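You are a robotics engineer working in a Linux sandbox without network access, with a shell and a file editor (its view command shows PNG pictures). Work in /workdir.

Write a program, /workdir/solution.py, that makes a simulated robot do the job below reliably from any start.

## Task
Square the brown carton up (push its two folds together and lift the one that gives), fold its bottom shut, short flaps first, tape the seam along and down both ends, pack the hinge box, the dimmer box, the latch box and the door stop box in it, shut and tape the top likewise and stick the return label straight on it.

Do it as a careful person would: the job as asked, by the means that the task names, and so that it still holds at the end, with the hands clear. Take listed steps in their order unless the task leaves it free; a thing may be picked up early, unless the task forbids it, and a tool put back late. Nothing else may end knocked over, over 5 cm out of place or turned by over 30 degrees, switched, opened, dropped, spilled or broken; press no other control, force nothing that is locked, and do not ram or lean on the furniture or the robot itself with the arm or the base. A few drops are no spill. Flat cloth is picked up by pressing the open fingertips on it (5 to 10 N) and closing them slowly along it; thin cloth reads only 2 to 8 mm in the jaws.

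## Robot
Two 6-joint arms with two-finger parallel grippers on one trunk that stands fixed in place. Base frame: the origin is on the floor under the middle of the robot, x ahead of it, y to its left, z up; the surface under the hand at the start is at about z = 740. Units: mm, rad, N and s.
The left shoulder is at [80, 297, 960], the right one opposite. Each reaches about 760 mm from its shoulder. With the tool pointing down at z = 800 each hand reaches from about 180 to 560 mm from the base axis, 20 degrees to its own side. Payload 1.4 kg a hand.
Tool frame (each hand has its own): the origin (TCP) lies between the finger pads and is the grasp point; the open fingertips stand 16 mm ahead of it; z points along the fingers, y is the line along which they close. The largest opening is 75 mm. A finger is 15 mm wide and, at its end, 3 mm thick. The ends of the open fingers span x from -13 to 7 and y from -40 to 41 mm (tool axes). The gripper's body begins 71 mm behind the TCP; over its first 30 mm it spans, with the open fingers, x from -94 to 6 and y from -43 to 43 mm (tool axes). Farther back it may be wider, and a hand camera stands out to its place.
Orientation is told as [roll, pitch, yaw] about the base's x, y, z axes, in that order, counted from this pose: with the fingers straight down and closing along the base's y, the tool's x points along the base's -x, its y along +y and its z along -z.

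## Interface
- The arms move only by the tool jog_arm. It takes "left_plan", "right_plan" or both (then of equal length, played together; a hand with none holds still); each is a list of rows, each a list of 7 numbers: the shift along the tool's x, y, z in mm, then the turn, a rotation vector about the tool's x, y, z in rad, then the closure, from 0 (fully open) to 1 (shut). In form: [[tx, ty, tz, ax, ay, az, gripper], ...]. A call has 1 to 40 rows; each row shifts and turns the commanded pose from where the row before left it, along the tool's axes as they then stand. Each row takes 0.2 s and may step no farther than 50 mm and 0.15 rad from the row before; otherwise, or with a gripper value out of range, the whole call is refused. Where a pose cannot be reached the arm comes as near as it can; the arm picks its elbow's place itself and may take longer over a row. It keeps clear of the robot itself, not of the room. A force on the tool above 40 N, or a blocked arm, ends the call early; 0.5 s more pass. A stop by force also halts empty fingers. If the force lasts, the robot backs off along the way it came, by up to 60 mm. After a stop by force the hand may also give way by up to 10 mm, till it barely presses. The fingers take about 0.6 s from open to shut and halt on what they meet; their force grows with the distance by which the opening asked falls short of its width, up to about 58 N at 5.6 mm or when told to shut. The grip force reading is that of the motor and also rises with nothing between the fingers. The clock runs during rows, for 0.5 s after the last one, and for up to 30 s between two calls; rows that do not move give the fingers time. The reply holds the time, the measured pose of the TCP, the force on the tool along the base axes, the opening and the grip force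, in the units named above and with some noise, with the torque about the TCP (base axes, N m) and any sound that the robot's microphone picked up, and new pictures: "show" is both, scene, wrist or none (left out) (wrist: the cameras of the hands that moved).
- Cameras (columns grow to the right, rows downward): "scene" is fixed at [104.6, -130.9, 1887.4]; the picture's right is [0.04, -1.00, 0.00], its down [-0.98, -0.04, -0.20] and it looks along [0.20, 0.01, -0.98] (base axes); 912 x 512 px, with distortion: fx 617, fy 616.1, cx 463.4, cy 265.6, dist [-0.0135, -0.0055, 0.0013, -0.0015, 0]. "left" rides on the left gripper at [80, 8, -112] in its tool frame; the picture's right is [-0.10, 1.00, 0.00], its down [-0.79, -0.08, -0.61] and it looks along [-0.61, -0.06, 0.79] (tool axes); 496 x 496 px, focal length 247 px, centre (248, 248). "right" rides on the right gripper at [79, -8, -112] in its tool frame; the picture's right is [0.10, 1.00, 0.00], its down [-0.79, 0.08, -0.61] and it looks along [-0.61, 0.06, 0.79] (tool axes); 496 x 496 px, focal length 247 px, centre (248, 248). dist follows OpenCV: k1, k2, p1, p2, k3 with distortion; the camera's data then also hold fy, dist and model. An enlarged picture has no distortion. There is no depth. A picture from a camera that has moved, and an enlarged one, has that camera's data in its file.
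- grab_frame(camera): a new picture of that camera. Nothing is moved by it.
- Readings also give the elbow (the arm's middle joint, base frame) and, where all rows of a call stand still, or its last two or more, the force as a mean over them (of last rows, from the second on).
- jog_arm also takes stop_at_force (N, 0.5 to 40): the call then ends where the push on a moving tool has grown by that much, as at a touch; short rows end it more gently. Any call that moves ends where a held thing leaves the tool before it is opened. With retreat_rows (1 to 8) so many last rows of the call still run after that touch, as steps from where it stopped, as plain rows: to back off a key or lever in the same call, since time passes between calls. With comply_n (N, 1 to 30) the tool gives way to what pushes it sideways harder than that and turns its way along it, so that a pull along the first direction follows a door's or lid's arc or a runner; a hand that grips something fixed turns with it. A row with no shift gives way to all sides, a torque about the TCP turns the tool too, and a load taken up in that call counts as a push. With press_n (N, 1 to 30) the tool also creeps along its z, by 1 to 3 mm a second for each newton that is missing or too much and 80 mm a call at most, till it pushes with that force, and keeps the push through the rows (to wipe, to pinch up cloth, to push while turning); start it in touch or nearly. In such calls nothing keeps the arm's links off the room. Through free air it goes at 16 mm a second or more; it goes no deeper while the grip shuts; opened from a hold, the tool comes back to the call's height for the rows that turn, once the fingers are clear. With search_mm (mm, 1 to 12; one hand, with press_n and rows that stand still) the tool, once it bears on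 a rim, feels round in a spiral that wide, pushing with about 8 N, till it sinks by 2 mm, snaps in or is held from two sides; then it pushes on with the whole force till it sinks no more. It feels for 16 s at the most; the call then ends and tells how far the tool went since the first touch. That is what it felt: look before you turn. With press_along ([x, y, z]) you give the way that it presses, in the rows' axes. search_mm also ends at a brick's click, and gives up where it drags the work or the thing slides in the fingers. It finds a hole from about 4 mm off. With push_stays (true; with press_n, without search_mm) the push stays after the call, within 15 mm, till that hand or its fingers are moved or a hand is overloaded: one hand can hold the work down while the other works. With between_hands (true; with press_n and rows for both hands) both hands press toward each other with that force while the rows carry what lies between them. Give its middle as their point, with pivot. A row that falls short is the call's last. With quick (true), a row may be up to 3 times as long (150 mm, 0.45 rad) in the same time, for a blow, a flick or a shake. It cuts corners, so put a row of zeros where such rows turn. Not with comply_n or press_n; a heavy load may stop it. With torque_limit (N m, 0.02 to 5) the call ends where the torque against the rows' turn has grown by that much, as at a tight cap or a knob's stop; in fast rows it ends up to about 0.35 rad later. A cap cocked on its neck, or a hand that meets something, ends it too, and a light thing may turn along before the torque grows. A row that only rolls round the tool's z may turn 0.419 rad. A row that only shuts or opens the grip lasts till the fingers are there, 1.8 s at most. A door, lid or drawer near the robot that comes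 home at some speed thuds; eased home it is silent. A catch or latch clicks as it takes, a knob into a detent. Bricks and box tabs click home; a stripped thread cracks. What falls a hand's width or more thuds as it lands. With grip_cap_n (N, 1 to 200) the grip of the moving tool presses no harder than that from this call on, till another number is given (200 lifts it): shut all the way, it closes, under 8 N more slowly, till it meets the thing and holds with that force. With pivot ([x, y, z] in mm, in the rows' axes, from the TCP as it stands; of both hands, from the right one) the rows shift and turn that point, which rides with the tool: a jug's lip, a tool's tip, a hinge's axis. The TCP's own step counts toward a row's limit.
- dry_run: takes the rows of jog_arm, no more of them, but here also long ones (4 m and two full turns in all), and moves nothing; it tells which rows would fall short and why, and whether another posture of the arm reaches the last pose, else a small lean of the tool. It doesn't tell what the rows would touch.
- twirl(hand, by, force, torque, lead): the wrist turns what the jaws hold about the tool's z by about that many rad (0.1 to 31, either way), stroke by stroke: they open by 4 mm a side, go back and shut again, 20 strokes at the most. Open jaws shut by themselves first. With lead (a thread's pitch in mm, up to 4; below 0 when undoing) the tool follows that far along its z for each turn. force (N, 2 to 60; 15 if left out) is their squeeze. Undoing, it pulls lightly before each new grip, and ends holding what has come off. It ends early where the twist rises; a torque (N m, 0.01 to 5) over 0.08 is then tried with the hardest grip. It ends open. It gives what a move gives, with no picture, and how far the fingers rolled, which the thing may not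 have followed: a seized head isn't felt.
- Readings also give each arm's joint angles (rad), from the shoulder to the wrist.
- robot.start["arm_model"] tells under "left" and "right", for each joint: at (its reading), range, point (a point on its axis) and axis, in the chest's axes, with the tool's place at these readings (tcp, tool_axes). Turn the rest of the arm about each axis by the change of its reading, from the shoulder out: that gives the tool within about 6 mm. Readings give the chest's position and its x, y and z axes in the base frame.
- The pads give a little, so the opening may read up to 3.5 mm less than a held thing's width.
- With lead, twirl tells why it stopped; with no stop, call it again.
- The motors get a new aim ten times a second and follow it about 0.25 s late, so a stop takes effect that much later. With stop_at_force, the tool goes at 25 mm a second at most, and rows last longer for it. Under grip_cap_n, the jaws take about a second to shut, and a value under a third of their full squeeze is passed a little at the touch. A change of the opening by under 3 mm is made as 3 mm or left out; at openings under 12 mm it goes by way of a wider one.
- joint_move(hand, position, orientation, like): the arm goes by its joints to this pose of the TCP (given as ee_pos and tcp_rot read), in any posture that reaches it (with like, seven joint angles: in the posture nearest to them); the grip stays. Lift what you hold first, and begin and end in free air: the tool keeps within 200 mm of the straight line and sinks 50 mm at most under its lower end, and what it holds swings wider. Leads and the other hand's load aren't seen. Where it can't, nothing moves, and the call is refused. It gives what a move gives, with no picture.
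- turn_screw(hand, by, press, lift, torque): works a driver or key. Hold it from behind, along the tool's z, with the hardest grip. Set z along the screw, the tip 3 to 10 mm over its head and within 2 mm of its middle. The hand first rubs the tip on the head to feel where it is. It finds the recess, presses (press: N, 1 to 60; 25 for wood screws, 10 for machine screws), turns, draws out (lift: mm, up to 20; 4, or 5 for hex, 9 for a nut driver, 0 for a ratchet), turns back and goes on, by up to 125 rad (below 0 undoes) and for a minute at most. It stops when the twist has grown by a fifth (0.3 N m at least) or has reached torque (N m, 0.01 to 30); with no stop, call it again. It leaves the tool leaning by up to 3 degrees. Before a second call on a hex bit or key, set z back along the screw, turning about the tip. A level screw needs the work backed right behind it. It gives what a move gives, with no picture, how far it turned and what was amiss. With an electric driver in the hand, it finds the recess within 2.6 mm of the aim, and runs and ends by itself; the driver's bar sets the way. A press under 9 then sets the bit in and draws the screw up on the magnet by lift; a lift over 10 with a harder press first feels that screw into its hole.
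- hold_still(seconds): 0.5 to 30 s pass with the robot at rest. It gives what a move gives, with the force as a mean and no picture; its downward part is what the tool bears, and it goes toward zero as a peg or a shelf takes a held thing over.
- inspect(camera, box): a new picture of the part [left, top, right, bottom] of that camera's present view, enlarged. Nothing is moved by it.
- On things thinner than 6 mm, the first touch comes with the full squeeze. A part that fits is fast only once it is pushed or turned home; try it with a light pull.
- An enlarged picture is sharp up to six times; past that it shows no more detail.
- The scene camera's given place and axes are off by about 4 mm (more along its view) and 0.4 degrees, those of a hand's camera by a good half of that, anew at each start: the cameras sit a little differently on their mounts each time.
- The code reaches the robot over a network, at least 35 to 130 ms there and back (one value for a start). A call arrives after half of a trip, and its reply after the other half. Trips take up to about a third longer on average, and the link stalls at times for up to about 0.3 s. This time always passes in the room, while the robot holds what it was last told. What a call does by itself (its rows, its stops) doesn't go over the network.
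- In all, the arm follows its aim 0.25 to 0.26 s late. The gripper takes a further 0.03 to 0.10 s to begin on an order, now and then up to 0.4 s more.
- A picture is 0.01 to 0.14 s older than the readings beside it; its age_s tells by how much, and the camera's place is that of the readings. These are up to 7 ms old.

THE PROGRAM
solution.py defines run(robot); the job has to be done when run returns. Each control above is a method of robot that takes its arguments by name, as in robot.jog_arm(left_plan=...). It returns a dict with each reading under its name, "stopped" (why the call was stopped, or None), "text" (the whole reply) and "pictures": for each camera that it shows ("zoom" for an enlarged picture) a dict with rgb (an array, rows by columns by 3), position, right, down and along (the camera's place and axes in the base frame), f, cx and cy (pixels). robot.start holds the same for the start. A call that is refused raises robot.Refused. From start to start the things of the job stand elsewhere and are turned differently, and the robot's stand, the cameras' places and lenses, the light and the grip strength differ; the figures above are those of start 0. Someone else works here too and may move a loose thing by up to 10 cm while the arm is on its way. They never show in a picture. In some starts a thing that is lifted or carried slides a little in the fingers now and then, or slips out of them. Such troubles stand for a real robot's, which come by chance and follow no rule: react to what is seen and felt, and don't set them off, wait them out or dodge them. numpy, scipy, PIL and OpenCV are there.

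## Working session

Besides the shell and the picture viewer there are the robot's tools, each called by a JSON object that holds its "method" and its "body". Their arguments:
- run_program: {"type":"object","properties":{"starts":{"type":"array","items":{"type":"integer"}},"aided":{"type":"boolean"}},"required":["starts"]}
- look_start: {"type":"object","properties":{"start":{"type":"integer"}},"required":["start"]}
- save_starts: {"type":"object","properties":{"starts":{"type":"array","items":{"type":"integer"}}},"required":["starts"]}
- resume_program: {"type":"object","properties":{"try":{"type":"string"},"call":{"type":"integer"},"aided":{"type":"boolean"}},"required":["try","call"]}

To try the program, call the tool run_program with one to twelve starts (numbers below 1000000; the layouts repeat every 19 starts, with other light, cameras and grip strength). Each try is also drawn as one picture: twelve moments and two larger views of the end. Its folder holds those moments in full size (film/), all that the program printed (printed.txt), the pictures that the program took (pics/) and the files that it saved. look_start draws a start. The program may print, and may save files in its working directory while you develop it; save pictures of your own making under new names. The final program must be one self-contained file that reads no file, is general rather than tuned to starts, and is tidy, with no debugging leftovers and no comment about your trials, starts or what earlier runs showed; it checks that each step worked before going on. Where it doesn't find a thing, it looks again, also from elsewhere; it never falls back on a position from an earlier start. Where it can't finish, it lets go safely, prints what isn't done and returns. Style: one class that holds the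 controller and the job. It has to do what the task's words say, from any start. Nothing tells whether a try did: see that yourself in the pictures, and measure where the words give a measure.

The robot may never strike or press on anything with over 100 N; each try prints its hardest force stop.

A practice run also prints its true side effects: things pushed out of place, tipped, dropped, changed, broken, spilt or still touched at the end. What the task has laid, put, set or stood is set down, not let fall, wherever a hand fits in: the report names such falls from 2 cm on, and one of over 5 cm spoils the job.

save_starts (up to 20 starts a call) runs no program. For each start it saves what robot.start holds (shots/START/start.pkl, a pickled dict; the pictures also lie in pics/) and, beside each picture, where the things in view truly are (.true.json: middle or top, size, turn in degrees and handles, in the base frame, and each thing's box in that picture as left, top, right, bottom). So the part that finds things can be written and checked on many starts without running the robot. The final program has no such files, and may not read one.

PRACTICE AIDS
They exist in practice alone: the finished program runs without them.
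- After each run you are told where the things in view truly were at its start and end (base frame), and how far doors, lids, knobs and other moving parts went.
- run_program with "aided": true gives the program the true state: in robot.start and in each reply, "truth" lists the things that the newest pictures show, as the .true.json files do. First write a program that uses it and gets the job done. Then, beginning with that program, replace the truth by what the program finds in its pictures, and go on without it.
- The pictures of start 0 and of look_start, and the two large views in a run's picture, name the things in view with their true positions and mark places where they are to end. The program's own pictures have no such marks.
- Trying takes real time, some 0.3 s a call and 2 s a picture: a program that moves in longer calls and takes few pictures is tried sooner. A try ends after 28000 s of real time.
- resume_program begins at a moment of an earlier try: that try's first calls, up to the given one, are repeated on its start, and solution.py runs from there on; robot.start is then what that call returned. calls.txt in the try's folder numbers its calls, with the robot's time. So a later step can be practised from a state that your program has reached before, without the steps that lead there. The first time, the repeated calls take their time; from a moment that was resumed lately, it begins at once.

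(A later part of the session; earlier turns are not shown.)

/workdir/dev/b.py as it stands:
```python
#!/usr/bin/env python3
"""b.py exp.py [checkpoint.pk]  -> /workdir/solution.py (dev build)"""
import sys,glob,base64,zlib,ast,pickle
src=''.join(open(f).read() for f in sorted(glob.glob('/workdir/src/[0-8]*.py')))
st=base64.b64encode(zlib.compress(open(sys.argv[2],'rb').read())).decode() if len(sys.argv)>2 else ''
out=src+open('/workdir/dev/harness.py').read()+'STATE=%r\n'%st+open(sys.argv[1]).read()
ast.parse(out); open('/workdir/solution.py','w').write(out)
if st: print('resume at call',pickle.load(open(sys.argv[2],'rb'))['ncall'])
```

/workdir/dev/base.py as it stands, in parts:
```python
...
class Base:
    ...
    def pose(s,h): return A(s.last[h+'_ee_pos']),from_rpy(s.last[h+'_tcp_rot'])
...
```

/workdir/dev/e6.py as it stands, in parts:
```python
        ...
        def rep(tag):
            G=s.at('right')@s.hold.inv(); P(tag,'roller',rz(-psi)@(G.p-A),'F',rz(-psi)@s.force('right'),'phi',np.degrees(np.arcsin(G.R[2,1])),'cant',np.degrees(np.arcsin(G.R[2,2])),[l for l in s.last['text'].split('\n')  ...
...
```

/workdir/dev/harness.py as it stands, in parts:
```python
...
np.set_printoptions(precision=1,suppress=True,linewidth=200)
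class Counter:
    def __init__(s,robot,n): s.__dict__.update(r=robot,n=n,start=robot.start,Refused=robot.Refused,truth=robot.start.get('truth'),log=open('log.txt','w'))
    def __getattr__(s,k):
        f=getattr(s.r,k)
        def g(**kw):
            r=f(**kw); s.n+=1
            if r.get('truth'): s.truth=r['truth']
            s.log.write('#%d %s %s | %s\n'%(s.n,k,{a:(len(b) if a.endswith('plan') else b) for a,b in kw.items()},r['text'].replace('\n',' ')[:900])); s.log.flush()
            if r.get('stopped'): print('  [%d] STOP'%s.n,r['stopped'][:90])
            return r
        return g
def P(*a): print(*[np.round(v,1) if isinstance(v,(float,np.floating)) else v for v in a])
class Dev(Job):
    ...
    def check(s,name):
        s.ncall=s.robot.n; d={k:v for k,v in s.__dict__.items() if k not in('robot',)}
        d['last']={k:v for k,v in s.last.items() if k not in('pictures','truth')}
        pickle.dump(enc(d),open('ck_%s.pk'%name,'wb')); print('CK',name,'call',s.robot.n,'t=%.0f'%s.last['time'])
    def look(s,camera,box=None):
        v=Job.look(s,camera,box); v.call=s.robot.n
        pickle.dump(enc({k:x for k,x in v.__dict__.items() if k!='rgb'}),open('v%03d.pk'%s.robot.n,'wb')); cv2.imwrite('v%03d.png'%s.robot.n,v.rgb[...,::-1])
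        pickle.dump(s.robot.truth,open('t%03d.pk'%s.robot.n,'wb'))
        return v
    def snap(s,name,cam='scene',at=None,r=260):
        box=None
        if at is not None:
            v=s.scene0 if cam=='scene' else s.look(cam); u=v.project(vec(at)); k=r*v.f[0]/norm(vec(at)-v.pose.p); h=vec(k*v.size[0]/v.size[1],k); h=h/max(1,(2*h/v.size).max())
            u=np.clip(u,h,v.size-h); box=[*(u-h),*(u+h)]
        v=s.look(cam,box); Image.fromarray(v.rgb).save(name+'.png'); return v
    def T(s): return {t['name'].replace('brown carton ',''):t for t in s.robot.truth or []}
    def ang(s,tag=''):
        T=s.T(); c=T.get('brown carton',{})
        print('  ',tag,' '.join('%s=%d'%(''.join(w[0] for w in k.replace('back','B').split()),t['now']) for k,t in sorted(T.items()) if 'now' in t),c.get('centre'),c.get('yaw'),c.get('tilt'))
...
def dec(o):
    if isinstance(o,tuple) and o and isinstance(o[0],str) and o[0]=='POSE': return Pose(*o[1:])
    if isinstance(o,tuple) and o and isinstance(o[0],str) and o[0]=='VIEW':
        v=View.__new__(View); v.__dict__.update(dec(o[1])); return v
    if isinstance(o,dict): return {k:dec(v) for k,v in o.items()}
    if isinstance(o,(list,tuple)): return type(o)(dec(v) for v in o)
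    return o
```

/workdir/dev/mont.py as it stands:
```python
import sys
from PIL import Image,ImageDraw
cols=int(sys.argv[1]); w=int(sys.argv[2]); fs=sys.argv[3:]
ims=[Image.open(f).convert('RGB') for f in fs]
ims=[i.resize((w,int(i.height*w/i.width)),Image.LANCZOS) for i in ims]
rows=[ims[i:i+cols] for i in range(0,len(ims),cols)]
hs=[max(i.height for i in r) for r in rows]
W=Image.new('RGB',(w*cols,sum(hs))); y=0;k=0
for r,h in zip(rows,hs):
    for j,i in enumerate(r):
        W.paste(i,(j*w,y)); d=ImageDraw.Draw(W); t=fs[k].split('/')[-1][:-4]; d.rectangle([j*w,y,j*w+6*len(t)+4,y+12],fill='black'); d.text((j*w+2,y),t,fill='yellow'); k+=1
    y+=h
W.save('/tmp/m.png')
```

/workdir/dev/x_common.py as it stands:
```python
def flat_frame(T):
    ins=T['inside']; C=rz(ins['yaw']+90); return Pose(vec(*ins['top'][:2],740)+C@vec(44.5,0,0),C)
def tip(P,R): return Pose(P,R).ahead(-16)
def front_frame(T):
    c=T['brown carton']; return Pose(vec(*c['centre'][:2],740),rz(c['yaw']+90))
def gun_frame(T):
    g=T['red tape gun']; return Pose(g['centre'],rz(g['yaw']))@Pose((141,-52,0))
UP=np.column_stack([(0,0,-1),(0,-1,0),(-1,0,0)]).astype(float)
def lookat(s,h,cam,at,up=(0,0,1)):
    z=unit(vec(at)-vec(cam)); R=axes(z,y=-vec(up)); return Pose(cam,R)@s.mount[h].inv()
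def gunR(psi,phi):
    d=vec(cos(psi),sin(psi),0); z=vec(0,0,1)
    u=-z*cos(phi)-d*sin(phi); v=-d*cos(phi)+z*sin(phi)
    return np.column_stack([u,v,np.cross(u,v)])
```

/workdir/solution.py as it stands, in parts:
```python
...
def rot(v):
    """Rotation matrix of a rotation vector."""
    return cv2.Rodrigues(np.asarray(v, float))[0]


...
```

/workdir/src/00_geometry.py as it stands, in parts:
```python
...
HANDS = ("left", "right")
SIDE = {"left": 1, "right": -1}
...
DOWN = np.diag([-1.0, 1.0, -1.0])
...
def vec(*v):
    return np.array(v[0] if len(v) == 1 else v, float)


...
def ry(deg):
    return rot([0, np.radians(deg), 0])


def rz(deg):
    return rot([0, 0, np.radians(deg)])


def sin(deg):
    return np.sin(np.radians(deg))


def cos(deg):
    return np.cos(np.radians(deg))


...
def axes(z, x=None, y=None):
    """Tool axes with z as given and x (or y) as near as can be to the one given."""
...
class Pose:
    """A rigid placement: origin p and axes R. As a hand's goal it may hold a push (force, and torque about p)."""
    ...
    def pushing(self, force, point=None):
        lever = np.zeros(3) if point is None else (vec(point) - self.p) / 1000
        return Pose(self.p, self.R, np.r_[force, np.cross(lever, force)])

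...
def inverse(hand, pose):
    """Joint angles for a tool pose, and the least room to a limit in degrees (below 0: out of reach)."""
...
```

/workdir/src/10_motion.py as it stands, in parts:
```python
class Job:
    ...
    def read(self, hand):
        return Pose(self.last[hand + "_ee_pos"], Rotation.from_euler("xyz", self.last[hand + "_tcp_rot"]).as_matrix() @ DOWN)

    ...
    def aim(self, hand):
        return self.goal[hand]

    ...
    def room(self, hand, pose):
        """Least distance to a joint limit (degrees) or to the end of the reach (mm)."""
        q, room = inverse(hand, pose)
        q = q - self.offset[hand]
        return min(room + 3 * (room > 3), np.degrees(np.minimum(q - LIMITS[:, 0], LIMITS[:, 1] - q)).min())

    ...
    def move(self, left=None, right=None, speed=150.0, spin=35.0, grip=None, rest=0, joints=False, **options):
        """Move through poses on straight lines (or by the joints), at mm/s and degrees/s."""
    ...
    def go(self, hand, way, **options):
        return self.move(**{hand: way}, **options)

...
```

{"method": "resume_program", "body": {"try": "023_start8", "call": 67, "aided": true}}

```text
start 8: the program ran to its end; ended at 152 s after 28 calls; force stops 0; side effects: returns gun is still touched; picture: runs/025_start8/film.png
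truly, at the start (base frame, mm): brown carton middle [353.0, 120.0, 742.0], turned -89.0 degrees; hinge box middle [352.0, 436.0, 754.0], turned -103.0 degrees; brown carton inside top [308.0, 119.0, 828.0], turned -89.0 degrees; dimmer box middle [543.0, 418.0, 759.0], turned -9.0 degrees; latch box middle [405.0, 316.0, 756.0], turned 115.0 degrees; door stop box middle [550.0, 297.0, 757.0], turned -1.0 degrees; return label middle [464.0, -403.0, 815.0], turned -89.0 degrees; brown carton back bottom flap middle [262.0, -52.0, 752.0], turned to 0.0 degrees (shut 90.0, open 0.0); brown carton back wall middle [356.0, -50.0, 752.0], turned to 178.0 degrees (shut 90.0, open 0.0); brown carton front bottom flap middle [259.0, 118.0, 742.0], turned to 0.0 degrees (shut 90.0, open 0.0); brown carton left bottom flap middle [262.0, 153.0, 749.0], turned to 0.0 degrees (shut 90.0, open 0.0); brown carton back top flap middle [450.0, -48.0, 752.0], turned to 0.0 degrees (shut 90.0, open 0.0); brown carton left wall middle [352.0, 155.0, 749.0], turned to 2.0 degrees (shut 90.0, open 0.0); brown carton front top flap middle [447.0, 122.0, 742.0], turned to 0.0 degrees (shut 90.0, open 0.0); brown carton left top flap middle [442.0, 157.0, 749.0], turned to 0.0 degrees (shut 90.0, open 0.0); red tape gun middle [379.0, -271.0, 769.0], turned 3.0 degrees
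truly, at the end (base frame, mm): brown carton middle [326.0, 123.0, 742.0], turned -74.0 degrees; hinge box middle [352.0, 436.0, 754.0], turned -103.0 degrees; dimmer box middle [543.0, 418.0, 759.0], turned -9.0 degrees; latch box middle [404.0, 317.0, 756.0], turned 114.0 degrees; door stop box middle [550.0, 297.0, 757.0], turned -1.0 degrees; return label middle [464.0, -403.0, 815.0], turned -89.0 degrees; red tape gun middle [253.0, 133.0, 942.0], turned -7.0 degrees; brown carton left bottom flap middle [230.0, 133.0, 749.0], turned to 0.0 degrees (shut 90.0, open 0.0); brown carton front bottom flap middle [236.0, 98.0, 742.0], turned to 0.0 degrees (shut 90.0, open 0.0); brown carton left wall middle [317.0, 157.0, 749.0], turned to 2.0 degrees (shut 90.0, open 0.0); brown carton left top flap middle [403.0, 182.0, 749.0], turned to -0.0 degrees (shut 90.0, open 0.0); brown carton back bottom flap middle [282.0, -65.0, 751.0], turned to 0.3 degrees (shut 90.0, open 0.0); brown carton front top flap middle [416.0, 149.0, 742.0], turned to 0.0 degrees (shut 90.0, open 0.0); brown carton back wall middle [372.0, -40.0, 752.0], turned to 178.0 degrees (shut 90.0, open 0.0); brown carton back top flap middle [462.0, -15.0, 752.0], turned to 0.0 degrees (shut 90.0, open 0.0)
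truly, parts that move: brown carton back bottom flap turns from 90 (shut) to 0 (open) degrees: 0 at the start, 0 to 0.3 on the way, 0.3 at the end; brown carton back wall turns from 90 (shut) to 0 (open) degrees: 178 at the start, 178 to 178 on the way, 178 at the end; brown carton front bottom flap turns from 90 (shut) to 0 (open) degrees: 0 at the start, 0 to 0 on the way, 0 at the end; brown carton left bottom flap turns from 90 (shut) to 0 (open) degrees: 0 at the start, 0 to 0 on the way, 0 at the end; brown carton back top flap turns from 90 (shut) to 0 (open) degrees: 0 at the start, 0 to 0 on the way, 0 at the end; brown carton left wall turns from 90 (shut) to 0 (open) degrees: 2 at the start, 2 to 2 on the way, 2 at the end; brown carton front top flap turns from 90 (shut) to 0 (open) degrees: 0 at the start, 0 to 0 on the way, 0 at the end; brown carton left top flap turns from 90 (shut) to 0 (open) degrees: 0 at the start, 0 to 0 on the way, -0 at the end
a roller [ 1.8  6.6 -6.2] F [ 0.3 -0.5 10. ] phi -0.1 cant 1.1 []
a roller [48.3 -1.3 -4.4] F [-3.4 -0.2 13.8] phi 5.1 cant 0.0 []
a roller [76.5  6.  42.9] F [-1.1  0.3 -4.5] phi 0.7 cant 0.9 []
b roller [ 7.5 -2.8 -3.3] F [-0.1 -0.6  8.3] phi 43.7 cant -0.1 []
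b roller [39.9  8.1 -3.7] F [0.6 0.9 6.5] phi 48.9 cant 1.7 []
b roller [60.4  0.  43.6] F [ 0.4 -0.6 -5.6] phi 44.7 cant 0.3 []
c roller [ 4.5 -0.1 -0. ] F [1.  0.1 8. ] phi 19.4 cant -0.1 []
c roller [-44.3  -5.7  -0.9] F [ 1.8 -0.8  6.4] phi 15.8 cant -1.1 []
c roller [-69.6   3.8  44.6] F [ 0.4 -0.3 -5.3] phi 20.1 cant 0.7 []
d roller [ 0.1 -2.6  0.8] F [-0.5 -1.2  6.7] phi -25.0 cant -0.5 []
d roller [ 41.  -18.2  -1.9] F [-2.9  0.1  7.8] phi -20.9 cant -2.3 []
d roller [68.7  7.1 40.4] F [-0.6  0.  -4.2] phi -24.8 cant 1.3 []
e roller [ 3.  -4.2  3. ] F [ 0.3  0.5 10. ] phi 24.6 cant -0.7 []
e roller [67.3 -1.2  2.7] F [-1.4 -1.   7. ] phi 27.3 cant -0.3 []
e roller [83.7  8.  38.9] F [-1.8 -1.2 -6.1] phi 24.0 cant 1.5 []
```

```bash
cd /workdir/runs/025_start8; python3 ../../dev/mont.py 3 450 a.png b.png c.png d.png e.png
```

```text
(no output)
```

View /tmp/m.png

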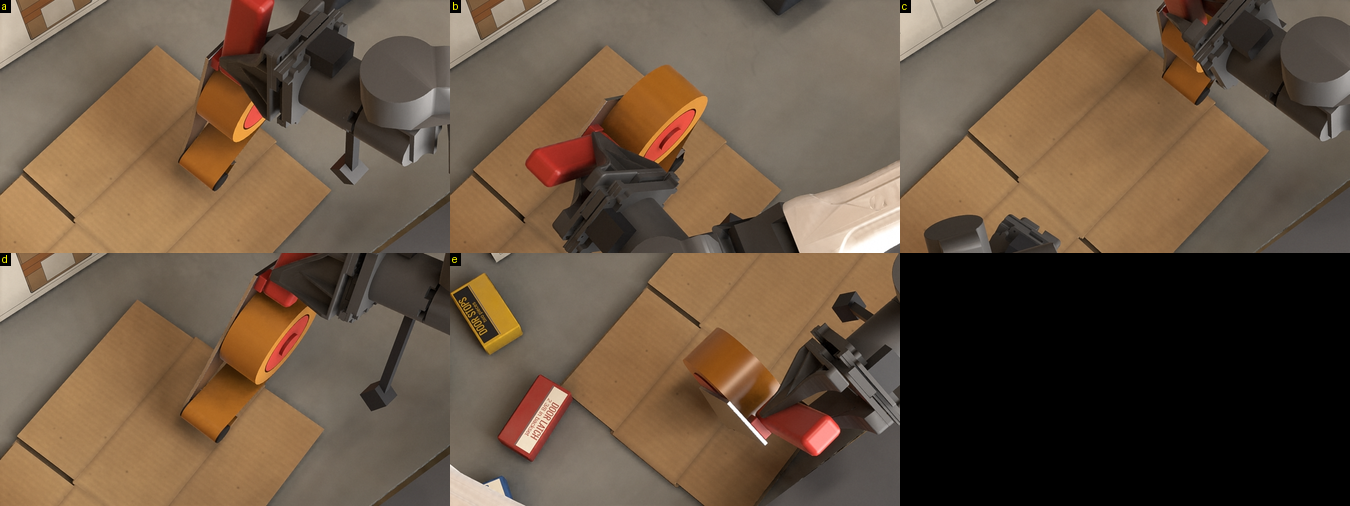

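```bash
cd /workdir; cat >> dev/x_common.py <<'E'
def clamp(h,K,pitch,gap=0,f=0,t=30):
    s=SIDE[h]; e=vec(cos(pitch),0,-sin(pitch)); n=vec(0,-s,0)
    R=axes(n*cos(t)+e*sin(t),x=n); c=-n*(123.4+gap)
    return (K@Pose(c-R@vec(7,0,16),R)).pushing(K.R@n*f,K(c))
E
cat > /tmp/f.py <<'E'
exec(open('/workdir/dev/lib.py').read()); exec(open('/workdir/dev/x_common.py').read())
for t in (30,40):
 for cx,cy,yaw in ((347,56,2),(300,100,0),(420,0,20),(420,150,20),(500,150,0)):
  for z in (795,830,900):
    print(t,cx,cy,yaw,z,''.join('%4d'%min(inverse(h,clamp(h,Pose((cx,cy,z),rz(yaw)),p,t=t))[1] for h in HANDS) for p in range(-20,161,15)))
E
python3 /tmp/f.py
```

```text
30 347 56 2 795  -73 -51 -27 -10   9  16  14  13  13  14  16   8  -3
30 347 56 2 830  -72 -49 -22  -3  17  16  14  13  13  14  16   5  -6
30 347 56 2 900  -65 -37  -6  14  18  16  14  13  13  14   6  -4 -14
30 300 100 0 795 -120-105 -41 -28 -12   1  -4  -8 -11 -13 -12  -8   0
30 300 100 0 830 -119-104 -37 -22  -5   1  -4  -8 -11 -13 -12  -8  -4
30 300 100 0 900 -115 -99 -20   0   7   1  -4  -8 -11 -13 -12  -8 -13
30 420 0 20 795  -61 -53 -42 -29 -14   0  -5 -10 -14 -26 -34 -43 -57
30 420 0 20 830  -60 -50 -38 -23  -6   0  -5 -10 -14 -30 -38 -46 -54
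30 420 0 20 900  -51 -37 -20  -1   7   0  -5 -10 -14 -37 -46 -54 -61
30 420 150 20 795  -68 -48 -22   7  21  23  26  27  19 -11 -39 -63 -82
30 420 150 20 830  -67 -45 -17  14  21  23  26  27  18 -12 -36 -58 -76
30 420 150 20 900  -59 -34   0  19  21  23  26  27   9 -19 -35 -55 -70
30 500 150 0 795  -47 -15   7  11  10   5   0  -3  -6 -27 -35 -45 -59
30 500 150 0 830  -47 -13   7  11  10   5   0  -3  -7 -30 -39 -47 -54
30 500 150 0 900  -44  -7   7  11  10   5   0  -3 -15 -38 -46 -54 -62
40 347 56 2 795  -76 -59 -35 -14   9  15  13  13  13  15  17   5  -8
40 347 56 2 830  -76 -57 -30  -7  16  15  13  13  13  15  15   1 -11
40 347 56 2 900  -70 -46 -11  10  17  15  13  13  13  15   3  -8 -19
40 300 100 0 795 -103 -75 -47 -31 -10   1  -2  -5  -6  -5  -2   3  -4
40 300 100 0 830 -104 -75 -44 -24   0   1  -2  -5  -6  -5  -2   2  -8
40 300 100 0 900 -101 -67 -24   4   7   1  -2  -5  -6  -5  -2  -8 -16
40 420 0 20 795  -68 -60 -48 -32 -11   0  -4  -7  -8 -23 -34 -59 -79
40 420 0 20 830  -68 -58 -44 -24   0   0  -4  -7  -8 -27 -36 -54 -73
40 420 0 20 900  -62 -46 -24   3   6   0  -4  -7  -8 -34 -43 -52 -67
40 420 150 20 795  -72 -56 -34  -5  19  25  27  27  18 -20 -55 -85-109
40 420 150 20 830  -72 -54 -29   2  17  24  27  27  15 -19 -53 -81-103
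40 420 150 20 900  -66 -43  -9  11  18  27  27  27   3 -25 -56 -80 -98
40 500 150 0 795  -42 -16   4  17  11   6   2   0  -1 -23 -36 -60 -80
40 500 150 0 830  -41 -14   8  17  11   6   2   0  -1 -27 -37 -56 -74
40 500 150 0 900  -36  -6  16  17  11   6   2   0 -10 -35 -44 -54 -68
```

```bash
cd /workdir; cat dev/x_common.py > dev/e8.py; cat >> dev/e8.py <<'E'
def run(robot):
    s=Dev(robot); s.look('scene'); F=front_frame(s.T()); K=F@Pose((0,-9,89))
    both=lambda *a,**k:{h:clamp(h,*a,**k) for h in HANDS}
    way=lambda L:{h:[w[h] for w in L] for h in HANDS}
    s.move(**both(K+(0,0,110),60,40),joints=True,grip=.15)
    s.move(**way([both(K,38,20),both(K,38,0)]),speed=80,rest=1); s.rep('touch'); s.ang()
    s.move(**both(K,38,-1,6),rest=2); s.rep('sq'); s.ang(); s.snap('a',at=K.p); s.snap('al','left')
    s.move(**both(K+(0,0,85),38,-1,6),rest=2,speed=80); s.rep('lift'); s.ang()
    s.move(**way([both(K+(0,0,85),p,-1,6) for p in (48,58,68,78,88,98,108)]+[both(K+(0,0,75),118,-1,6),both(K+(0,0,60),128,-1,6)]),rest=2); s.rep('turn'); s.look('scene'); s.ang()
    s.move(**both(K+(0,0,46),128,-1,6),rest=1,speed=40); s.rep('down'); s.ang()
    s.move(**way([both(K+(0,0,46),128,0),both(K+(0,0,46),128,25),both(K+(0,0,100),70,70)]),speed=80,rest=1); s.snap('b',at=K.p); s.ang()
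    s.snap('bl','left'); s.snap('br','right')
    s.check('stand')
E
python3 dev/b.py dev/e8.py runs/020_start8/ck_sq.pk
```

```text
resume at call 59
```

{"method": "resume_program", "body": {"try": "020_start8", "call": 59, "aided": true}}

```text
start 8: the program ran to its end; ended at 96 s after 14 calls; force stops 0; side effects: none; picture: runs/026_start8/film.png
truly, at the start (base frame, mm): brown carton middle [353.0, 120.0, 742.0], turned -89.0 degrees; hinge box middle [352.0, 436.0, 754.0], turned -103.0 degrees; brown carton inside top [308.0, 119.0, 828.0], turned -89.0 degrees; dimmer box middle [543.0, 418.0, 759.0], turned -9.0 degrees; latch box middle [405.0, 316.0, 756.0], turned 115.0 degrees; door stop box middle [550.0, 297.0, 757.0], turned -1.0 degrees; return label middle [464.0, -403.0, 815.0], turned -89.0 degrees; brown carton back bottom flap middle [262.0, -52.0, 752.0], turned to 0.0 degrees (shut 90.0, open 0.0); brown carton back wall middle [356.0, -50.0, 752.0], turned to 178.0 degrees (shut 90.0, open 0.0); brown carton front bottom flap middle [259.0, 118.0, 742.0], turned to 0.0 degrees (shut 90.0, open 0.0); brown carton left bottom flap middle [262.0, 153.0, 749.0], turned to 0.0 degrees (shut 90.0, open 0.0); brown carton back top flap middle [450.0, -48.0, 752.0], turned to 0.0 degrees (shut 90.0, open 0.0); brown carton left wall middle [352.0, 155.0, 749.0], turned to 2.0 degrees (shut 90.0, open 0.0); brown carton front top flap middle [447.0, 122.0, 742.0], turned to 0.0 degrees (shut 90.0, open 0.0); brown carton left top flap middle [442.0, 157.0, 749.0], turned to 0.0 degrees (shut 90.0, open 0.0); red tape gun middle [379.0, -271.0, 769.0], turned 3.0 degrees
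truly, at the end (base frame, mm): brown carton middle [350.0, 51.0, 742.0], turned -87.0 degrees; hinge box middle [352.0, 436.0, 754.0], turned -103.0 degrees; dimmer box middle [543.0, 418.0, 759.0], turned -9.0 degrees; latch box middle [405.0, 316.0, 756.0], turned 115.0 degrees; door stop box middle [550.0, 297.0, 757.0], turned -1.0 degrees; return label middle [464.0, -403.0, 815.0], turned -89.0 degrees; brown carton right wall middle [356.0, -79.0, 828.0], turned to 84.2 degrees (shut 90.0, open 0.0); brown carton left wall middle [344.0, 165.0, 828.0], turned to 84.2 degrees (shut 90.0, open 0.0); brown carton right bottom flap middle [266.0, -83.0, 828.0], turned to -0.0 degrees (shut 90.0, open 0.0); brown carton left bottom flap middle [254.0, 160.0, 828.0], turned to -0.0 degrees (shut 90.0, open 0.0); brown carton left top flap middle [434.0, 169.0, 828.0], turned to -0.0 degrees (shut 90.0, open 0.0); brown carton right top flap middle [445.0, -75.0, 828.0], turned to -0.0 degrees (shut 90.0, open 0.0); red tape gun middle [383.0, -271.0, 769.0], turned 1.0 degrees; brown carton back wall middle [350.0, 35.0, 915.0], turned to 95.8 degrees (shut 90.0, open 0.0); brown carton back bottom flap middle [257.0, 30.0, 915.0], turned to 0.1 degrees (shut 90.0, open 0.0); brown carton back top flap middle [444.0, 39.0, 915.0], turned to 0.0 degrees (shut 90.0, open 0.0)
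truly, parts that move: brown carton back bottom flap turns from 90 (shut) to 0 (open) degrees: 0 at the start, 0 to 0.1 on the way, 0.1 at the end; brown carton back wall turns from 90 (shut) to 0 (open) degrees: 178 at the start, 45 to 178 on the way, 95.8 at the end; brown carton front bottom flap turns from 90 (shut) to 0 (open) degrees: 0 at the start, 0 to 0.1 on the way, 0.1 at the end; brown carton left bottom flap turns from 90 (shut) to 0 (open) degrees: 0 at the start, 0 to 0 on the way, -0 at the end; brown carton back top flap turns from 90 (shut) to 0 (open) degrees: 0 at the start, 0 to 0 on the way, 0 at the end; brown carton left wall turns from 90 (shut) to 0 (open) degrees: 2 at the start, 2 to 135 on the way, 84.2 at the end; brown carton front top flap turns from 90 (shut) to 0 (open) degrees: 0 at the start, 0 to 1.1 on the way, 1.1 at the end; brown carton left top flap turns from 90 (shut) to 0 (open) degrees: 0 at the start, 0 to 0 on the way, -0 at the end
touch | l [341. 188. 830.] e[-0.1  0.9  0.3] F[ 1. -0.  1.] w64.2 | r [352. -94. 830.] e[ 1.1 -0.2  0.1] F[1. 1. 0.] w63.7
    Bbf=0 Btf=0 Bw=97 lbf=0 ltf=0 lw=83 rbf=0 rtf=0 rw=83 [347.0, 56.0, 742.0] -88.0 0
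sq | l [337. 184. 831.] e[-4.3 -2.6  0.6] F[-1.  4. -1.] w64.2 | r [350. -91. 831.] e[-0.8  2.1  1.1] F[ 1. -4.  0.] w63.7
    Bbf=0 Bw=94 fbf=0 ftf=0 lbf=0 ltf=0 lw=86 rbf=0 rtf=0 rw=86 [355.0, 51.0, 742.0] -83.0 0
lift | l [337. 183. 914.] e[-4.4 -3.3 -0.7] F[-1.  3. -2.] w64.2 | r [350. -90. 914.] e[-0.6  2.4 -0.9] F[-0. -3. -2.] w63.7
    Bbf=0 Btf=0 Bw=92 lbf=0 ltf=0 lw=87 rbf=0 rtf=0 rw=87 [351.0, 52.0, 742.0] -85.0 0
turn | l [347. 186. 895.] e[ 3.7 -1.2  4.6] F[2. 5. 0.] w63.9 | r [360. -89. 905.] e[ 6.9  3.7 14.5] F[ 0. -3.  2.] w63.7
    Bbf=0 Btf=0 Bw=92 ftf=1 lbf=0 ltf=0 lw=87 rbf=0 rtf=0 rw=87 [347.0, 52.0, 742.0] -86.0 0
down | l [344. 185. 879.] e[ 0.7 -1.4  2.9] F[-2.  5.  1.] w63.9 | r [358. -89. 895.] e[ 4.5  3.5 18.9] F[-1. -6.  5.] w63.9
    Bbf=0 Btf=0 Bw=92 ftf=1 lbf=0 ltf=0 lw=87 rbf=0 rtf=0 rw=87 [350.0, 51.0, 742.0] -87.0 0
    Bbf=0 Btf=0 Bw=95 lbf=0 ltf=0 lw=84 rbf=0 rtf=0 rw=84 [350.0, 51.0, 742.0] -87.0 0
CK stand call 73 t=95
```

```bash
cd /workdir/runs/026_start8; python3 ../../dev/mont.py 3 450 al.png bl.png br.png a.png b.png
```

```text
(no output)
```

View /tmp/m.png

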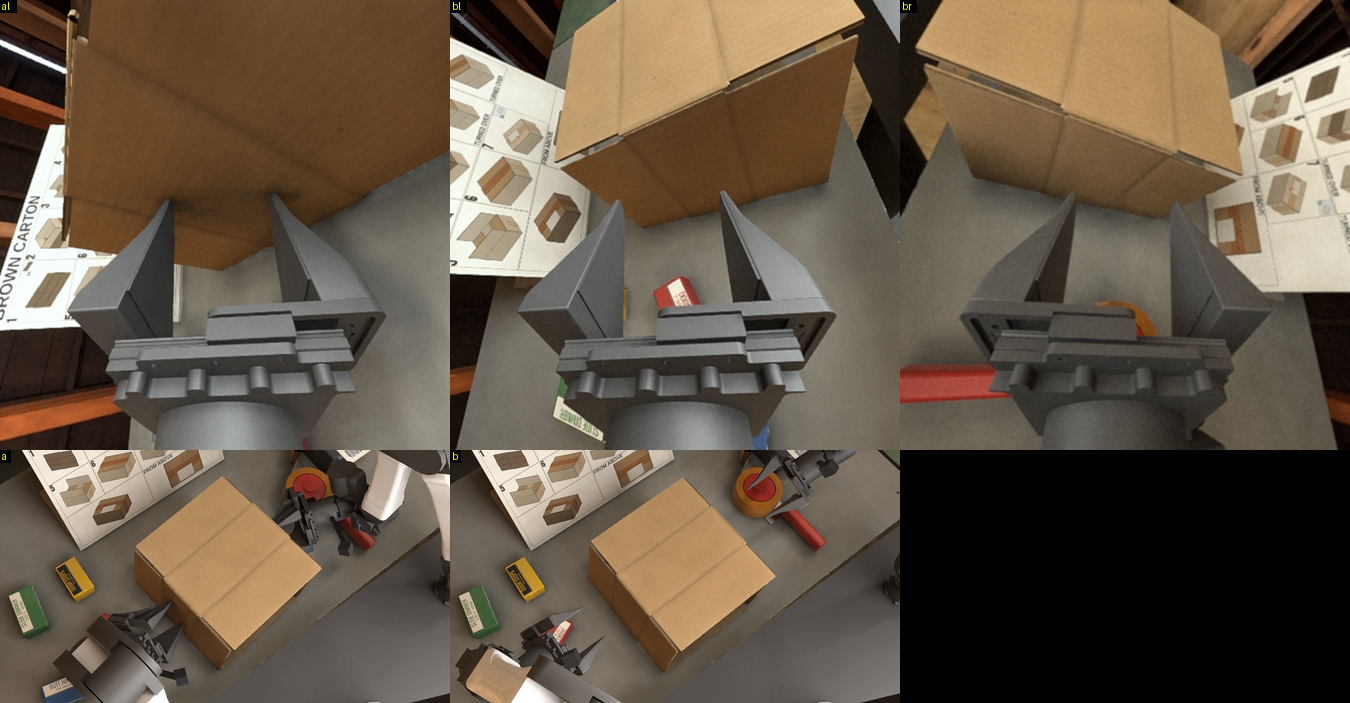

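```bash
cd /workdir; cat dev/x_common.py > dev/e8.py; cat >> dev/e8.py <<'E'
def run(robot):
    s=Dev(robot); s.look('scene'); F=front_frame(s.T())
    R=axes(vec(.55,.75,-.35),x=(-1,0,-.3)); c=vec(0,0,16)
    def fp(a,r=45,out=0):
        p=vec(-47-r*cos(a)-(5+out)*sin(a),-131+r*sin(a)-(5+out)*cos(a),80); return Pose(F(p)-R@c,R)
    P([round(s.room('right',fp(a))) for a in (0,30,60,90,120)])
    s.go('right',[fp(0,45,40)+(0,0,100),fp(0,45,20)],joints=True)
    last=0
    for a in (30,60,90,115):
        s.go('right',[fp(b) for b in range(0,a+1,15)]+[fp(a)],speed=50,rest=2); s.rep('a%d'%a,['right']); s.look('scene'); s.ang()
        if a==90: s.snap('a','right')
        s.go('right',[fp(b) for b in range(a,-1,-15)]+[fp(0,45,10)],speed=50,rest=2); s.look('scene'); s.ang('rel')
    s.snap('b','right')
    R=rz(20)@ry(-30)@DOWN
    def tp(a,r=55,out=0):
        p=vec(-50-r*cos(a)-(5+out)*sin(a),-60,175-r*sin(a)+(5+out)*cos(a)); return Pose(F(p)-R@c,R)
    s.go('right',[s.aim('right')+(0,-20,140),tp(0,55,30)],joints=True)
    for a in (30,):
        s.go('right',[tp(b) for b in range(0,a+1,15)],speed=50,rest=2); s.rep('t%d'%a,['right']); s.look('scene'); s.ang(); s.snap('c',at=F(0,0,90))
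        s.go('right',[tp(b) for b in range(a,-1,-15)]+[tp(0,55,10)],speed=50,rest=2); s.look('scene'); s.ang('rel')
E
python3 dev/b.py dev/e8.py runs/020_start8/ck_sq.pk
```

```text
resume at call 59
```

{"method": "resume_program", "body": {"try": "020_start8", "call": 59, "aided": true}}

```text
start 8: the program crashed; ended at 75 s after 1 calls; force stops 0; side effects: none; picture: runs/027_start8/film.png
truly, at the start (base frame, mm): brown carton middle [353.0, 120.0, 742.0], turned -89.0 degrees; hinge box middle [352.0, 436.0, 754.0], turned -103.0 degrees; brown carton inside top [308.0, 119.0, 828.0], turned -89.0 degrees; dimmer box middle [543.0, 418.0, 759.0], turned -9.0 degrees; latch box middle [405.0, 316.0, 756.0], turned 115.0 degrees; door stop box middle [550.0, 297.0, 757.0], turned -1.0 degrees; return label middle [464.0, -403.0, 815.0], turned -89.0 degrees; brown carton back bottom flap middle [262.0, -52.0, 752.0], turned to 0.0 degrees (shut 90.0, open 0.0); brown carton back wall middle [356.0, -50.0, 752.0], turned to 178.0 degrees (shut 90.0, open 0.0); brown carton front bottom flap middle [259.0, 118.0, 742.0], turned to 0.0 degrees (shut 90.0, open 0.0); brown carton left bottom flap middle [262.0, 153.0, 749.0], turned to 0.0 degrees (shut 90.0, open 0.0); brown carton back top flap middle [450.0, -48.0, 752.0], turned to 0.0 degrees (shut 90.0, open 0.0); brown carton left wall middle [352.0, 155.0, 749.0], turned to 2.0 degrees (shut 90.0, open 0.0); brown carton front top flap middle [447.0, 122.0, 742.0], turned to 0.0 degrees (shut 90.0, open 0.0); brown carton left top flap middle [442.0, 157.0, 749.0], turned to 0.0 degrees (shut 90.0, open 0.0); red tape gun middle [379.0, -271.0, 769.0], turned 3.0 degrees
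truly, at the end (base frame, mm): brown carton middle [347.0, 56.0, 742.0], turned -88.0 degrees; hinge box middle [352.0, 436.0, 754.0], turned -103.0 degrees; dimmer box middle [543.0, 418.0, 759.0], turned -9.0 degrees; latch box middle [405.0, 316.0, 756.0], turned 115.0 degrees; door stop box middle [550.0, 297.0, 757.0], turned -1.0 degrees; return label middle [464.0, -403.0, 815.0], turned -89.0 degrees; brown carton right wall middle [352.0, -74.0, 828.0], turned to 84.2 degrees (shut 90.0, open 0.0); brown carton right bottom flap middle [262.0, -78.0, 828.0], turned to -0.0 degrees (shut 90.0, open 0.0); brown carton right top flap middle [442.0, -71.0, 828.0], turned to -0.0 degrees (shut 90.0, open 0.0); brown carton back wall middle [348.0, 39.0, 915.0], turned to 95.8 degrees (shut 90.0, open 0.0); brown carton back bottom flap middle [254.0, 36.0, 915.0], turned to 0.0 degrees (shut 90.0, open 0.0); brown carton back top flap middle [442.0, 42.0, 915.0], turned to 0.0 degrees (shut 90.0, open 0.0); red tape gun middle [379.0, -271.0, 769.0], turned 3.0 degrees; brown carton left wall middle [343.0, 169.0, 828.0], turned to 84.2 degrees (shut 90.0, open 0.0); brown carton front bottom flap middle [253.0, 52.0, 742.0], turned to 0.1 degrees (shut 90.0, open 0.0); brown carton left bottom flap middle [253.0, 166.0, 828.0], turned to -0.0 degrees (shut 90.0, open 0.0)
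truly, parts that move: brown carton back bottom flap turns from 90 (shut) to 0 (open) degrees: 0 at the start, 0 to 0 on the way, 0 at the end; brown carton back wall turns from 90 (shut) to 0 (open) degrees: 178 at the start, 95.8 to 178 on the way, 95.8 at the end; brown carton front bottom flap turns from 90 (shut) to 0 (open) degrees: 0 at the start, 0 to 0.1 on the way, 0.1 at the end; brown carton left bottom flap turns from 90 (shut) to 0 (open) degrees: 0 at the start, 0 to 0 on the way, -0 at the end; brown carton back top flap turns from 90 (shut) to 0 (open) degrees: 0 at the start, 0 to 0 on the way, 0 at the end; brown carton left wall turns from 90 (shut) to 0 (open) degrees: 2 at the start, 2 to 84.2 on the way, 84.2 at the end; brown carton front top flap turns from 90 (shut) to 0 (open) degrees: 0 at the start, 0 to 0 on the way, 0 at the end; brown carton left top flap turns from 90 (shut) to 0 (open) degrees: 0 at the start, 0 to 0 on the way, 0 at the end
[-19, -14, -6, 1, 7]
  !! room right -18.9 call 61
Traceback (most recent call last):
  File "solution.py", line 545, in run
    s.go('right',[fp(0,45,40)+(0,0,100),fp(0,45,20)],joints=True)
    ~~~~^^^^^^^^^^^^^^^^^^^^^^^^^^^^^^^^^^^^^^^^^^^^^^^^^^^^^^^^^
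  File "solution.py", line 304, in go
    return self.move(**{hand: way}, **options)
           ~~~~~~~~~^^^^^^^^^^^^^^^^^^^^^^^^^^
  File "solution.py", line 294, in move
    return self.play({h: plan + plan[-1:] * rest for h, plan in plans.items()}, **options)
           ~~~~~~~~~^^^^^^^^^^^^^^^^^^^^^^^^^^^^^^^^^^^^^^^^^^^^^^^^^^^^^^^^^^^^^^^^^^^^^^
  File "solution.py", line 502, in play
    if m<-8: raise Failed('out of reach')
             ^^^^^^^^^^^^^^^^^^^^^^^^^^^^
<run_path>.Failed: out of reach
```

```bash
cd /workdir; cat > dev/mock.py <<'E'
"""kinematic dry run of solution.py: mock.py checkpoint"""
import sys,os,glob,pickle,io,contextlib,traceback
ck=os.path.abspath(sys.argv[1]); os.makedirs('/tmp/mock',exist_ok=True); os.chdir('/tmp/mock')
exec(open('/workdir/solution.py').read())
d=dec(pickle.load(open(ck,'rb'))); truth={}
for f in sorted(glob.glob(os.path.dirname(ck)+'/t[0-9]*.pk')):
    if int(f.split('/t')[-1][:-3])<=d['ncall']: truth.update({t['name']:t for t in pickle.load(open(f,'rb')) or []})
st=pickle.load(open('/workdir/shots/%d/start.pkl'%(int(os.path.dirname(ck).split('start')[-1])%19),'rb'))
class Mock:
    Refused=ValueError
    def __init__(s): s.pose=dict(d['sent']); s.state=dict(d['last'],truth=list(truth.values()),stopped=None); s.start=dict(s.state)
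    def jog_arm(s,**k):
        for h in HANDS:
            for r in k.get(h+'_plan',[]): s.pose[h]=s.pose[h]@Pose(r[:3],rot(r[3:6])); s.state[h+'_grip_width']=75*(1-r[6])
            s.state[h+'_ee_pos']=list(s.pose[h].p); s.state[h+'_tcp_rot']=list(Rotation.from_matrix(s.pose[h].R@DOWN).as_euler('xyz'))
        s.state['time']+=.5+.2*max(len(k.get(h+'_plan',[])) for h in HANDS); return dict(s.state)
    def hold_still(s,**k): return dict(s.state)
    def grab_frame(s,camera): return dict(text='',pictures={camera:st['pictures'][camera]})
    def inspect(s,camera,box): return dict(text='',pictures={'zoom':st['pictures'][camera]})
o=io.StringIO(); m=Mock(); MOCK=True
try:
    with contextlib.redirect_stdout(o): run(m)
except Exception: print(''.join(traceback.format_exc().splitlines(True)[-12:]))
print(''.join(l for l in o.getvalue().splitlines(True) if '!!' in l or l.startswith('#') or '-v' in sys.argv),end='')
print('mock: %.0f s'%(m.state['time']-m.start['time']))
E
cat >> dev/b.py <<'E'
if st and '-n' not in sys.argv:
    import subprocess; sys.stdout.flush(); subprocess.run(['python3','/workdir/dev/mock.py']+sys.argv[2:])
E
sed -i "s/if m<-8: raise Failed/if m<-8 and not MOCK: raise Failed/; s/^class Counter:/MOCK=False\nclass Counter:/" dev/harness.py
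sed -i 's/R=axes(vec(.55,.75,-.35),x=(-1,0,-.3))/R=axes(vec(.3,.7,-.6),x=(-.6,-.3,-.5))/; s/cos(a),80); return/cos(a),60); return/' dev/e8.py; python3 dev/b.py dev/e8.py runs/020_start8/ck_sq.pk
```

```text
resume at call 59
mock: 36 s
```

```bash
cd /workdir; sed -i 's/R=axes(vec(.3,.7,-.6),x=(-.6,-.3,-.5))/R=axes(vec(.3,.75,-.5),x=(-.4,.6,.7))/; s/cos(a),60); return/cos(a),85); return/' dev/e8.py; python3 dev/b.py dev/e8.py runs/020_start8/ck_sq.pk -v | head -5;  python3 dev/b.py dev/e8.py runs/020_start8/ck_sq.pk
```

```text
resume at call 59
[2, 2, -1, 0, 2]
a30 | r [257. -72. 833.] e[-0. -0. -0.] F[-0.  0. -0.] w0.0
    Bbf=0 Btf=0 Bw=95 fbf=0 ftf=0 lbf=0 ltf=0 lw=84 rbf=0 rtf=0 rw=84 [347.0, 56.0, 742.0] -88.0 0
   rel Bbf=0 Btf=0 Bw=95 fbf=0 ftf=0 lbf=0 ltf=0 lw=84 rbf=0 rtf=0 rw=84 [347.0, 56.0, 742.0] -88.0 0
resume at call 59
  !! room right -0.7 call 66
  !! room right -0.7 call 68
  !! room right -0.9 call 70
  !! room right -0.9 call 73
  !! room right -0.9 call 75
  !! room right -0.9 call 77
mock: 40 s
```

{"method": "resume_program", "body": {"try": "020_start8", "call": 59, "aided": true}}

```text
start 8: the program ran to its end; ended at 118 s after 26 calls; force stops 0; side effects: none; picture: runs/028_start8/film.png
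truly, at the start (base frame, mm): brown carton middle [353.0, 120.0, 742.0], turned -89.0 degrees; hinge box middle [352.0, 436.0, 754.0], turned -103.0 degrees; brown carton inside top [308.0, 119.0, 828.0], turned -89.0 degrees; dimmer box middle [543.0, 418.0, 759.0], turned -9.0 degrees; latch box middle [405.0, 316.0, 756.0], turned 115.0 degrees; door stop box middle [550.0, 297.0, 757.0], turned -1.0 degrees; return label middle [464.0, -403.0, 815.0], turned -89.0 degrees; brown carton back bottom flap middle [262.0, -52.0, 752.0], turned to 0.0 degrees (shut 90.0, open 0.0); brown carton back wall middle [356.0, -50.0, 752.0], turned to 178.0 degrees (shut 90.0, open 0.0); brown carton front bottom flap middle [259.0, 118.0, 742.0], turned to 0.0 degrees (shut 90.0, open 0.0); brown carton left bottom flap middle [262.0, 153.0, 749.0], turned to 0.0 degrees (shut 90.0, open 0.0); brown carton back top flap middle [450.0, -48.0, 752.0], turned to 0.0 degrees (shut 90.0, open 0.0); brown carton left wall middle [352.0, 155.0, 749.0], turned to 2.0 degrees (shut 90.0, open 0.0); brown carton front top flap middle [447.0, 122.0, 742.0], turned to 0.0 degrees (shut 90.0, open 0.0); brown carton left top flap middle [442.0, 157.0, 749.0], turned to 0.0 degrees (shut 90.0, open 0.0); red tape gun middle [379.0, -271.0, 769.0], turned 3.0 degrees
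truly, at the end (base frame, mm): brown carton middle [357.0, 97.0, 742.0], turned -93.0 degrees; hinge box middle [352.0, 436.0, 754.0], turned -103.0 degrees; dimmer box middle [543.0, 418.0, 759.0], turned -9.0 degrees; latch box middle [405.0, 316.0, 756.0], turned 115.0 degrees; door stop box middle [550.0, 297.0, 757.0], turned -1.0 degrees; return label middle [464.0, -403.0, 815.0], turned -89.0 degrees; brown carton back bottom flap middle [262.0, 86.0, 913.0], turned to 1.6 degrees (shut 90.0, open 0.0); brown carton right bottom flap middle [260.0, -27.0, 828.0], turned to 0.3 degrees (shut 90.0, open 0.0); brown carton back wall middle [356.0, 81.0, 915.0], turned to 95.8 degrees (shut 90.0, open 0.0); brown carton right wall middle [349.0, -33.0, 828.0], turned to 84.2 degrees (shut 90.0, open 0.0); brown carton front bottom flap middle [263.0, 103.0, 742.0], turned to 0.1 degrees (shut 90.0, open 0.0); brown carton back top flap middle [450.0, 75.0, 915.0], turned to 0.0 degrees (shut 90.0, open 0.0); brown carton right top flap middle [439.0, -38.0, 828.0], turned to -0.0 degrees (shut 90.0, open 0.0); brown carton left bottom flap middle [274.0, 216.0, 828.0], turned to -0.0 degrees (shut 90.0, open 0.0); brown carton left wall middle [364.0, 211.0, 828.0], turned to 84.2 degrees (shut 90.0, open 0.0); brown carton left top flap middle [454.0, 205.0, 828.0], turned to -0.0 degrees (shut 90.0, open 0.0)
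truly, parts that move: brown carton back bottom flap turns from 90 (shut) to 0 (open) degrees: 0 at the start, 0 to 12.4 on the way, 1.6 at the end; brown carton back wall turns from 90 (shut) to 0 (open) degrees: 178 at the start, 92.2 to 178 on the way, 95.8 at the end; brown carton front bottom flap turns from 90 (shut) to 0 (open) degrees: 0 at the start, 0 to 0.1 on the way, 0.1 at the end; brown carton left bottom flap turns from 90 (shut) to 0 (open) degrees: 0 at the start, 0 to 0 on the way, -0 at the end; brown carton back top flap turns from 90 (shut) to 0 (open) degrees: 0 at the start, 0 to 0 on the way, 0 at the end; brown carton left wall turns from 90 (shut) to 0 (open) degrees: 2 at the start, 2 to 87.8 on the way, 84.2 at the end; brown carton front top flap turns from 90 (shut) to 0 (open) degrees: 0 at the start, 0 to 0 on the way, 0 at the end; brown carton left top flap turns from 90 (shut) to 0 (open) degrees: 0 at the start, 0 to 0 on the way, -0 at the end
[2, 2, -1, 0, 2]
a30 | r [257. -72. 832.] e[-0.7  0.2 -1.1] F[-1. -1.  2.] w0.0
    Bbf=0 Btf=0 Bw=95 fbf=0 ftf=0 lbf=0 rbf=0 rtf=0 rw=85 [346.0, 67.0, 742.0] -92.0 0
   rel Bbf=0 Btf=0 Bw=95 fbf=0 ftf=0 lw=84 rbf=0 rtf=0 rw=84 [346.0, 67.0, 742.0] -92.0 0
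  !! room right -0.7 call 66
a60 | r [272. -54. 833.] e[ 0.2 -0.5 -0.1] F[ 1. -2.  0.] w0.0
    Bbf=0 Btf=0 Bw=94 fbf=0 ftf=0 lbf=0 rbf=0 rtf=0 rw=85 [345.0, 81.0, 742.0] -95.0 0
  !! room right -0.7 call 68
   rel Bbf=0 Btf=0 Bw=95 fbf=0 ftf=0 lbf=0 rbf=0 rtf=0 rw=84 [345.0, 81.0, 742.0] -95.0 0
  !! room right -0.9 call 70
a90 | r [291. -44. 833.] e[-1.9  0.4 -0.4] F[-1. -1.  1.] w0.0
    Bbf=0 Btf=0 Bw=95 fbf=0 ftf=0 lbf=0 rbf=0 rtf=0 rw=84 [353.0, 95.0, 742.0] -95.0 0
  !! room right -0.9 call 73
   rel Bbf=0 Btf=0 Bw=95 fbf=0 lbf=0 lw=84 rbf=0 rtf=0 rw=84 [353.0, 95.0, 742.0] -95.0 0
  !! room right -0.9 call 75
a115 | r [312. -45. 834.] e[-0.1  0.9  0.7] F[-2.  1.  0.] w0.0
    Bbf=0 Btf=0 Bw=95 fbf=0 ftf=0 lw=84 rbf=0 rtf=0 rw=84 [356.0, 97.0, 742.0] -94.0 0
  !! room right -0.9 call 77
   rel Bbf=0 Btf=0 Bw=95 fbf=0 lbf=0 lw=84 rbf=0 rtf=0 rw=84 [356.0, 97.0, 742.0] -94.0 0
t30 | r [241.  -2. 919.] e[-0.7  8.6 13.6] F[-2. -0.  6.] w0.0
    Bbf=12 Btf=0 Bw=92 fbf=0 lbf=0 ltf=0 lw=87 rbf=0 rtf=0 rw=87 [357.0, 97.0, 742.0] -93.0 0
   rel Bbf=1 Btf=0 Bw=95 fbf=0 lbf=0 ltf=0 lw=84 rbf=0 rtf=0 rw=84 [357.0, 97.0, 742.0] -93.0 0
```

```bash
cd /workdir/runs/028_start8; python3 ../../dev/mont.py 3 450 a.png b.png c.png
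```

```text
(no output)
```

View /tmp/m.png

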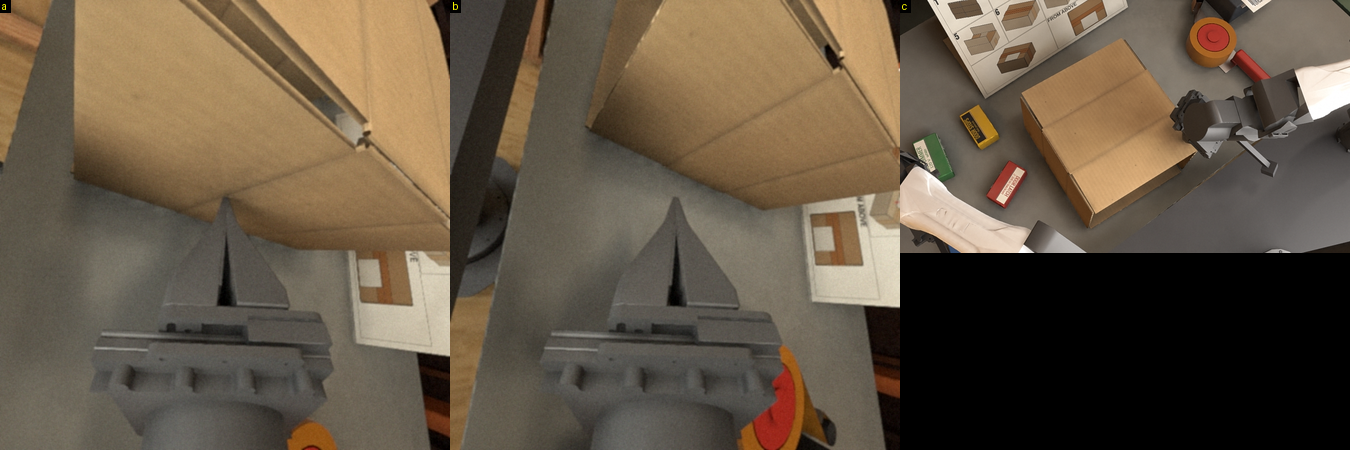

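```bash
cd /workdir; cat dev/x_common.py > dev/e8.py; cat >> dev/e8.py <<'E'
def run(robot):
    s=Dev(robot); s.look('scene'); F=front_frame(s.T()); K=F@Pose((0,-10,100))
    both=lambda *a,**k:{h:clamp(h,*a,**k) for h in HANDS}
    way=lambda L:{h:[w[h] for w in L] for h in HANDS}
    s.move(**both(K+(0,0,110),60,40),joints=True,grip=.15)
    s.move(**way([both(K,38,20),both(K,38,0)]),speed=80,rest=1); s.rep('touch'); s.ang()
    for f in (9,12,16,20):
        s.move(**both(K,38,-1,f),rest=2); s.rep('sq%d'%f); s.ang()
        s.move(**both(K+(0,0,15),38,-1,f),rest=3,speed=50); s.rep('lift'); s.ang()
        if s.T()['brown carton']['centre'][2]>752: break
        s.move(**both(K,38,-1,f),speed=50)
    s.snap('al','left'); s.snap('ar','right'); f+=3
    s.move(**way([both(K+(0,0,15),38,-1,f),both(K+(0,0,85),38,-1,f)]),rest=2,speed=80); s.rep('lift'); s.ang()
    s.move(**way([both(K+(0,0,85),p,-1,f) for p in (48,58,68,78,88,98)]+[both(K+(0,0,75),108,-1,f),both(K+(0,0,65),118,-1,f),both(K+(0,0,50),128,-1,f)]),rest=2); s.rep('turn'); s.look('scene'); s.ang()
    s.move(**both(K+(0,0,35),128,-1,f),rest=1,speed=40); s.rep('down'); s.ang()
    s.move(**way([both(K+(0,0,35),128,0),both(K+(0,0,35),128,25),both(K+(0,0,100),70,70)]),speed=80,rest=1); s.snap('b',at=K.p); s.ang()
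    s.check('stand')
E
python3 dev/b.py dev/e8.py runs/020_start8/ck_sq.pk
```

```text
resume at call 59
mock: 35 s
```

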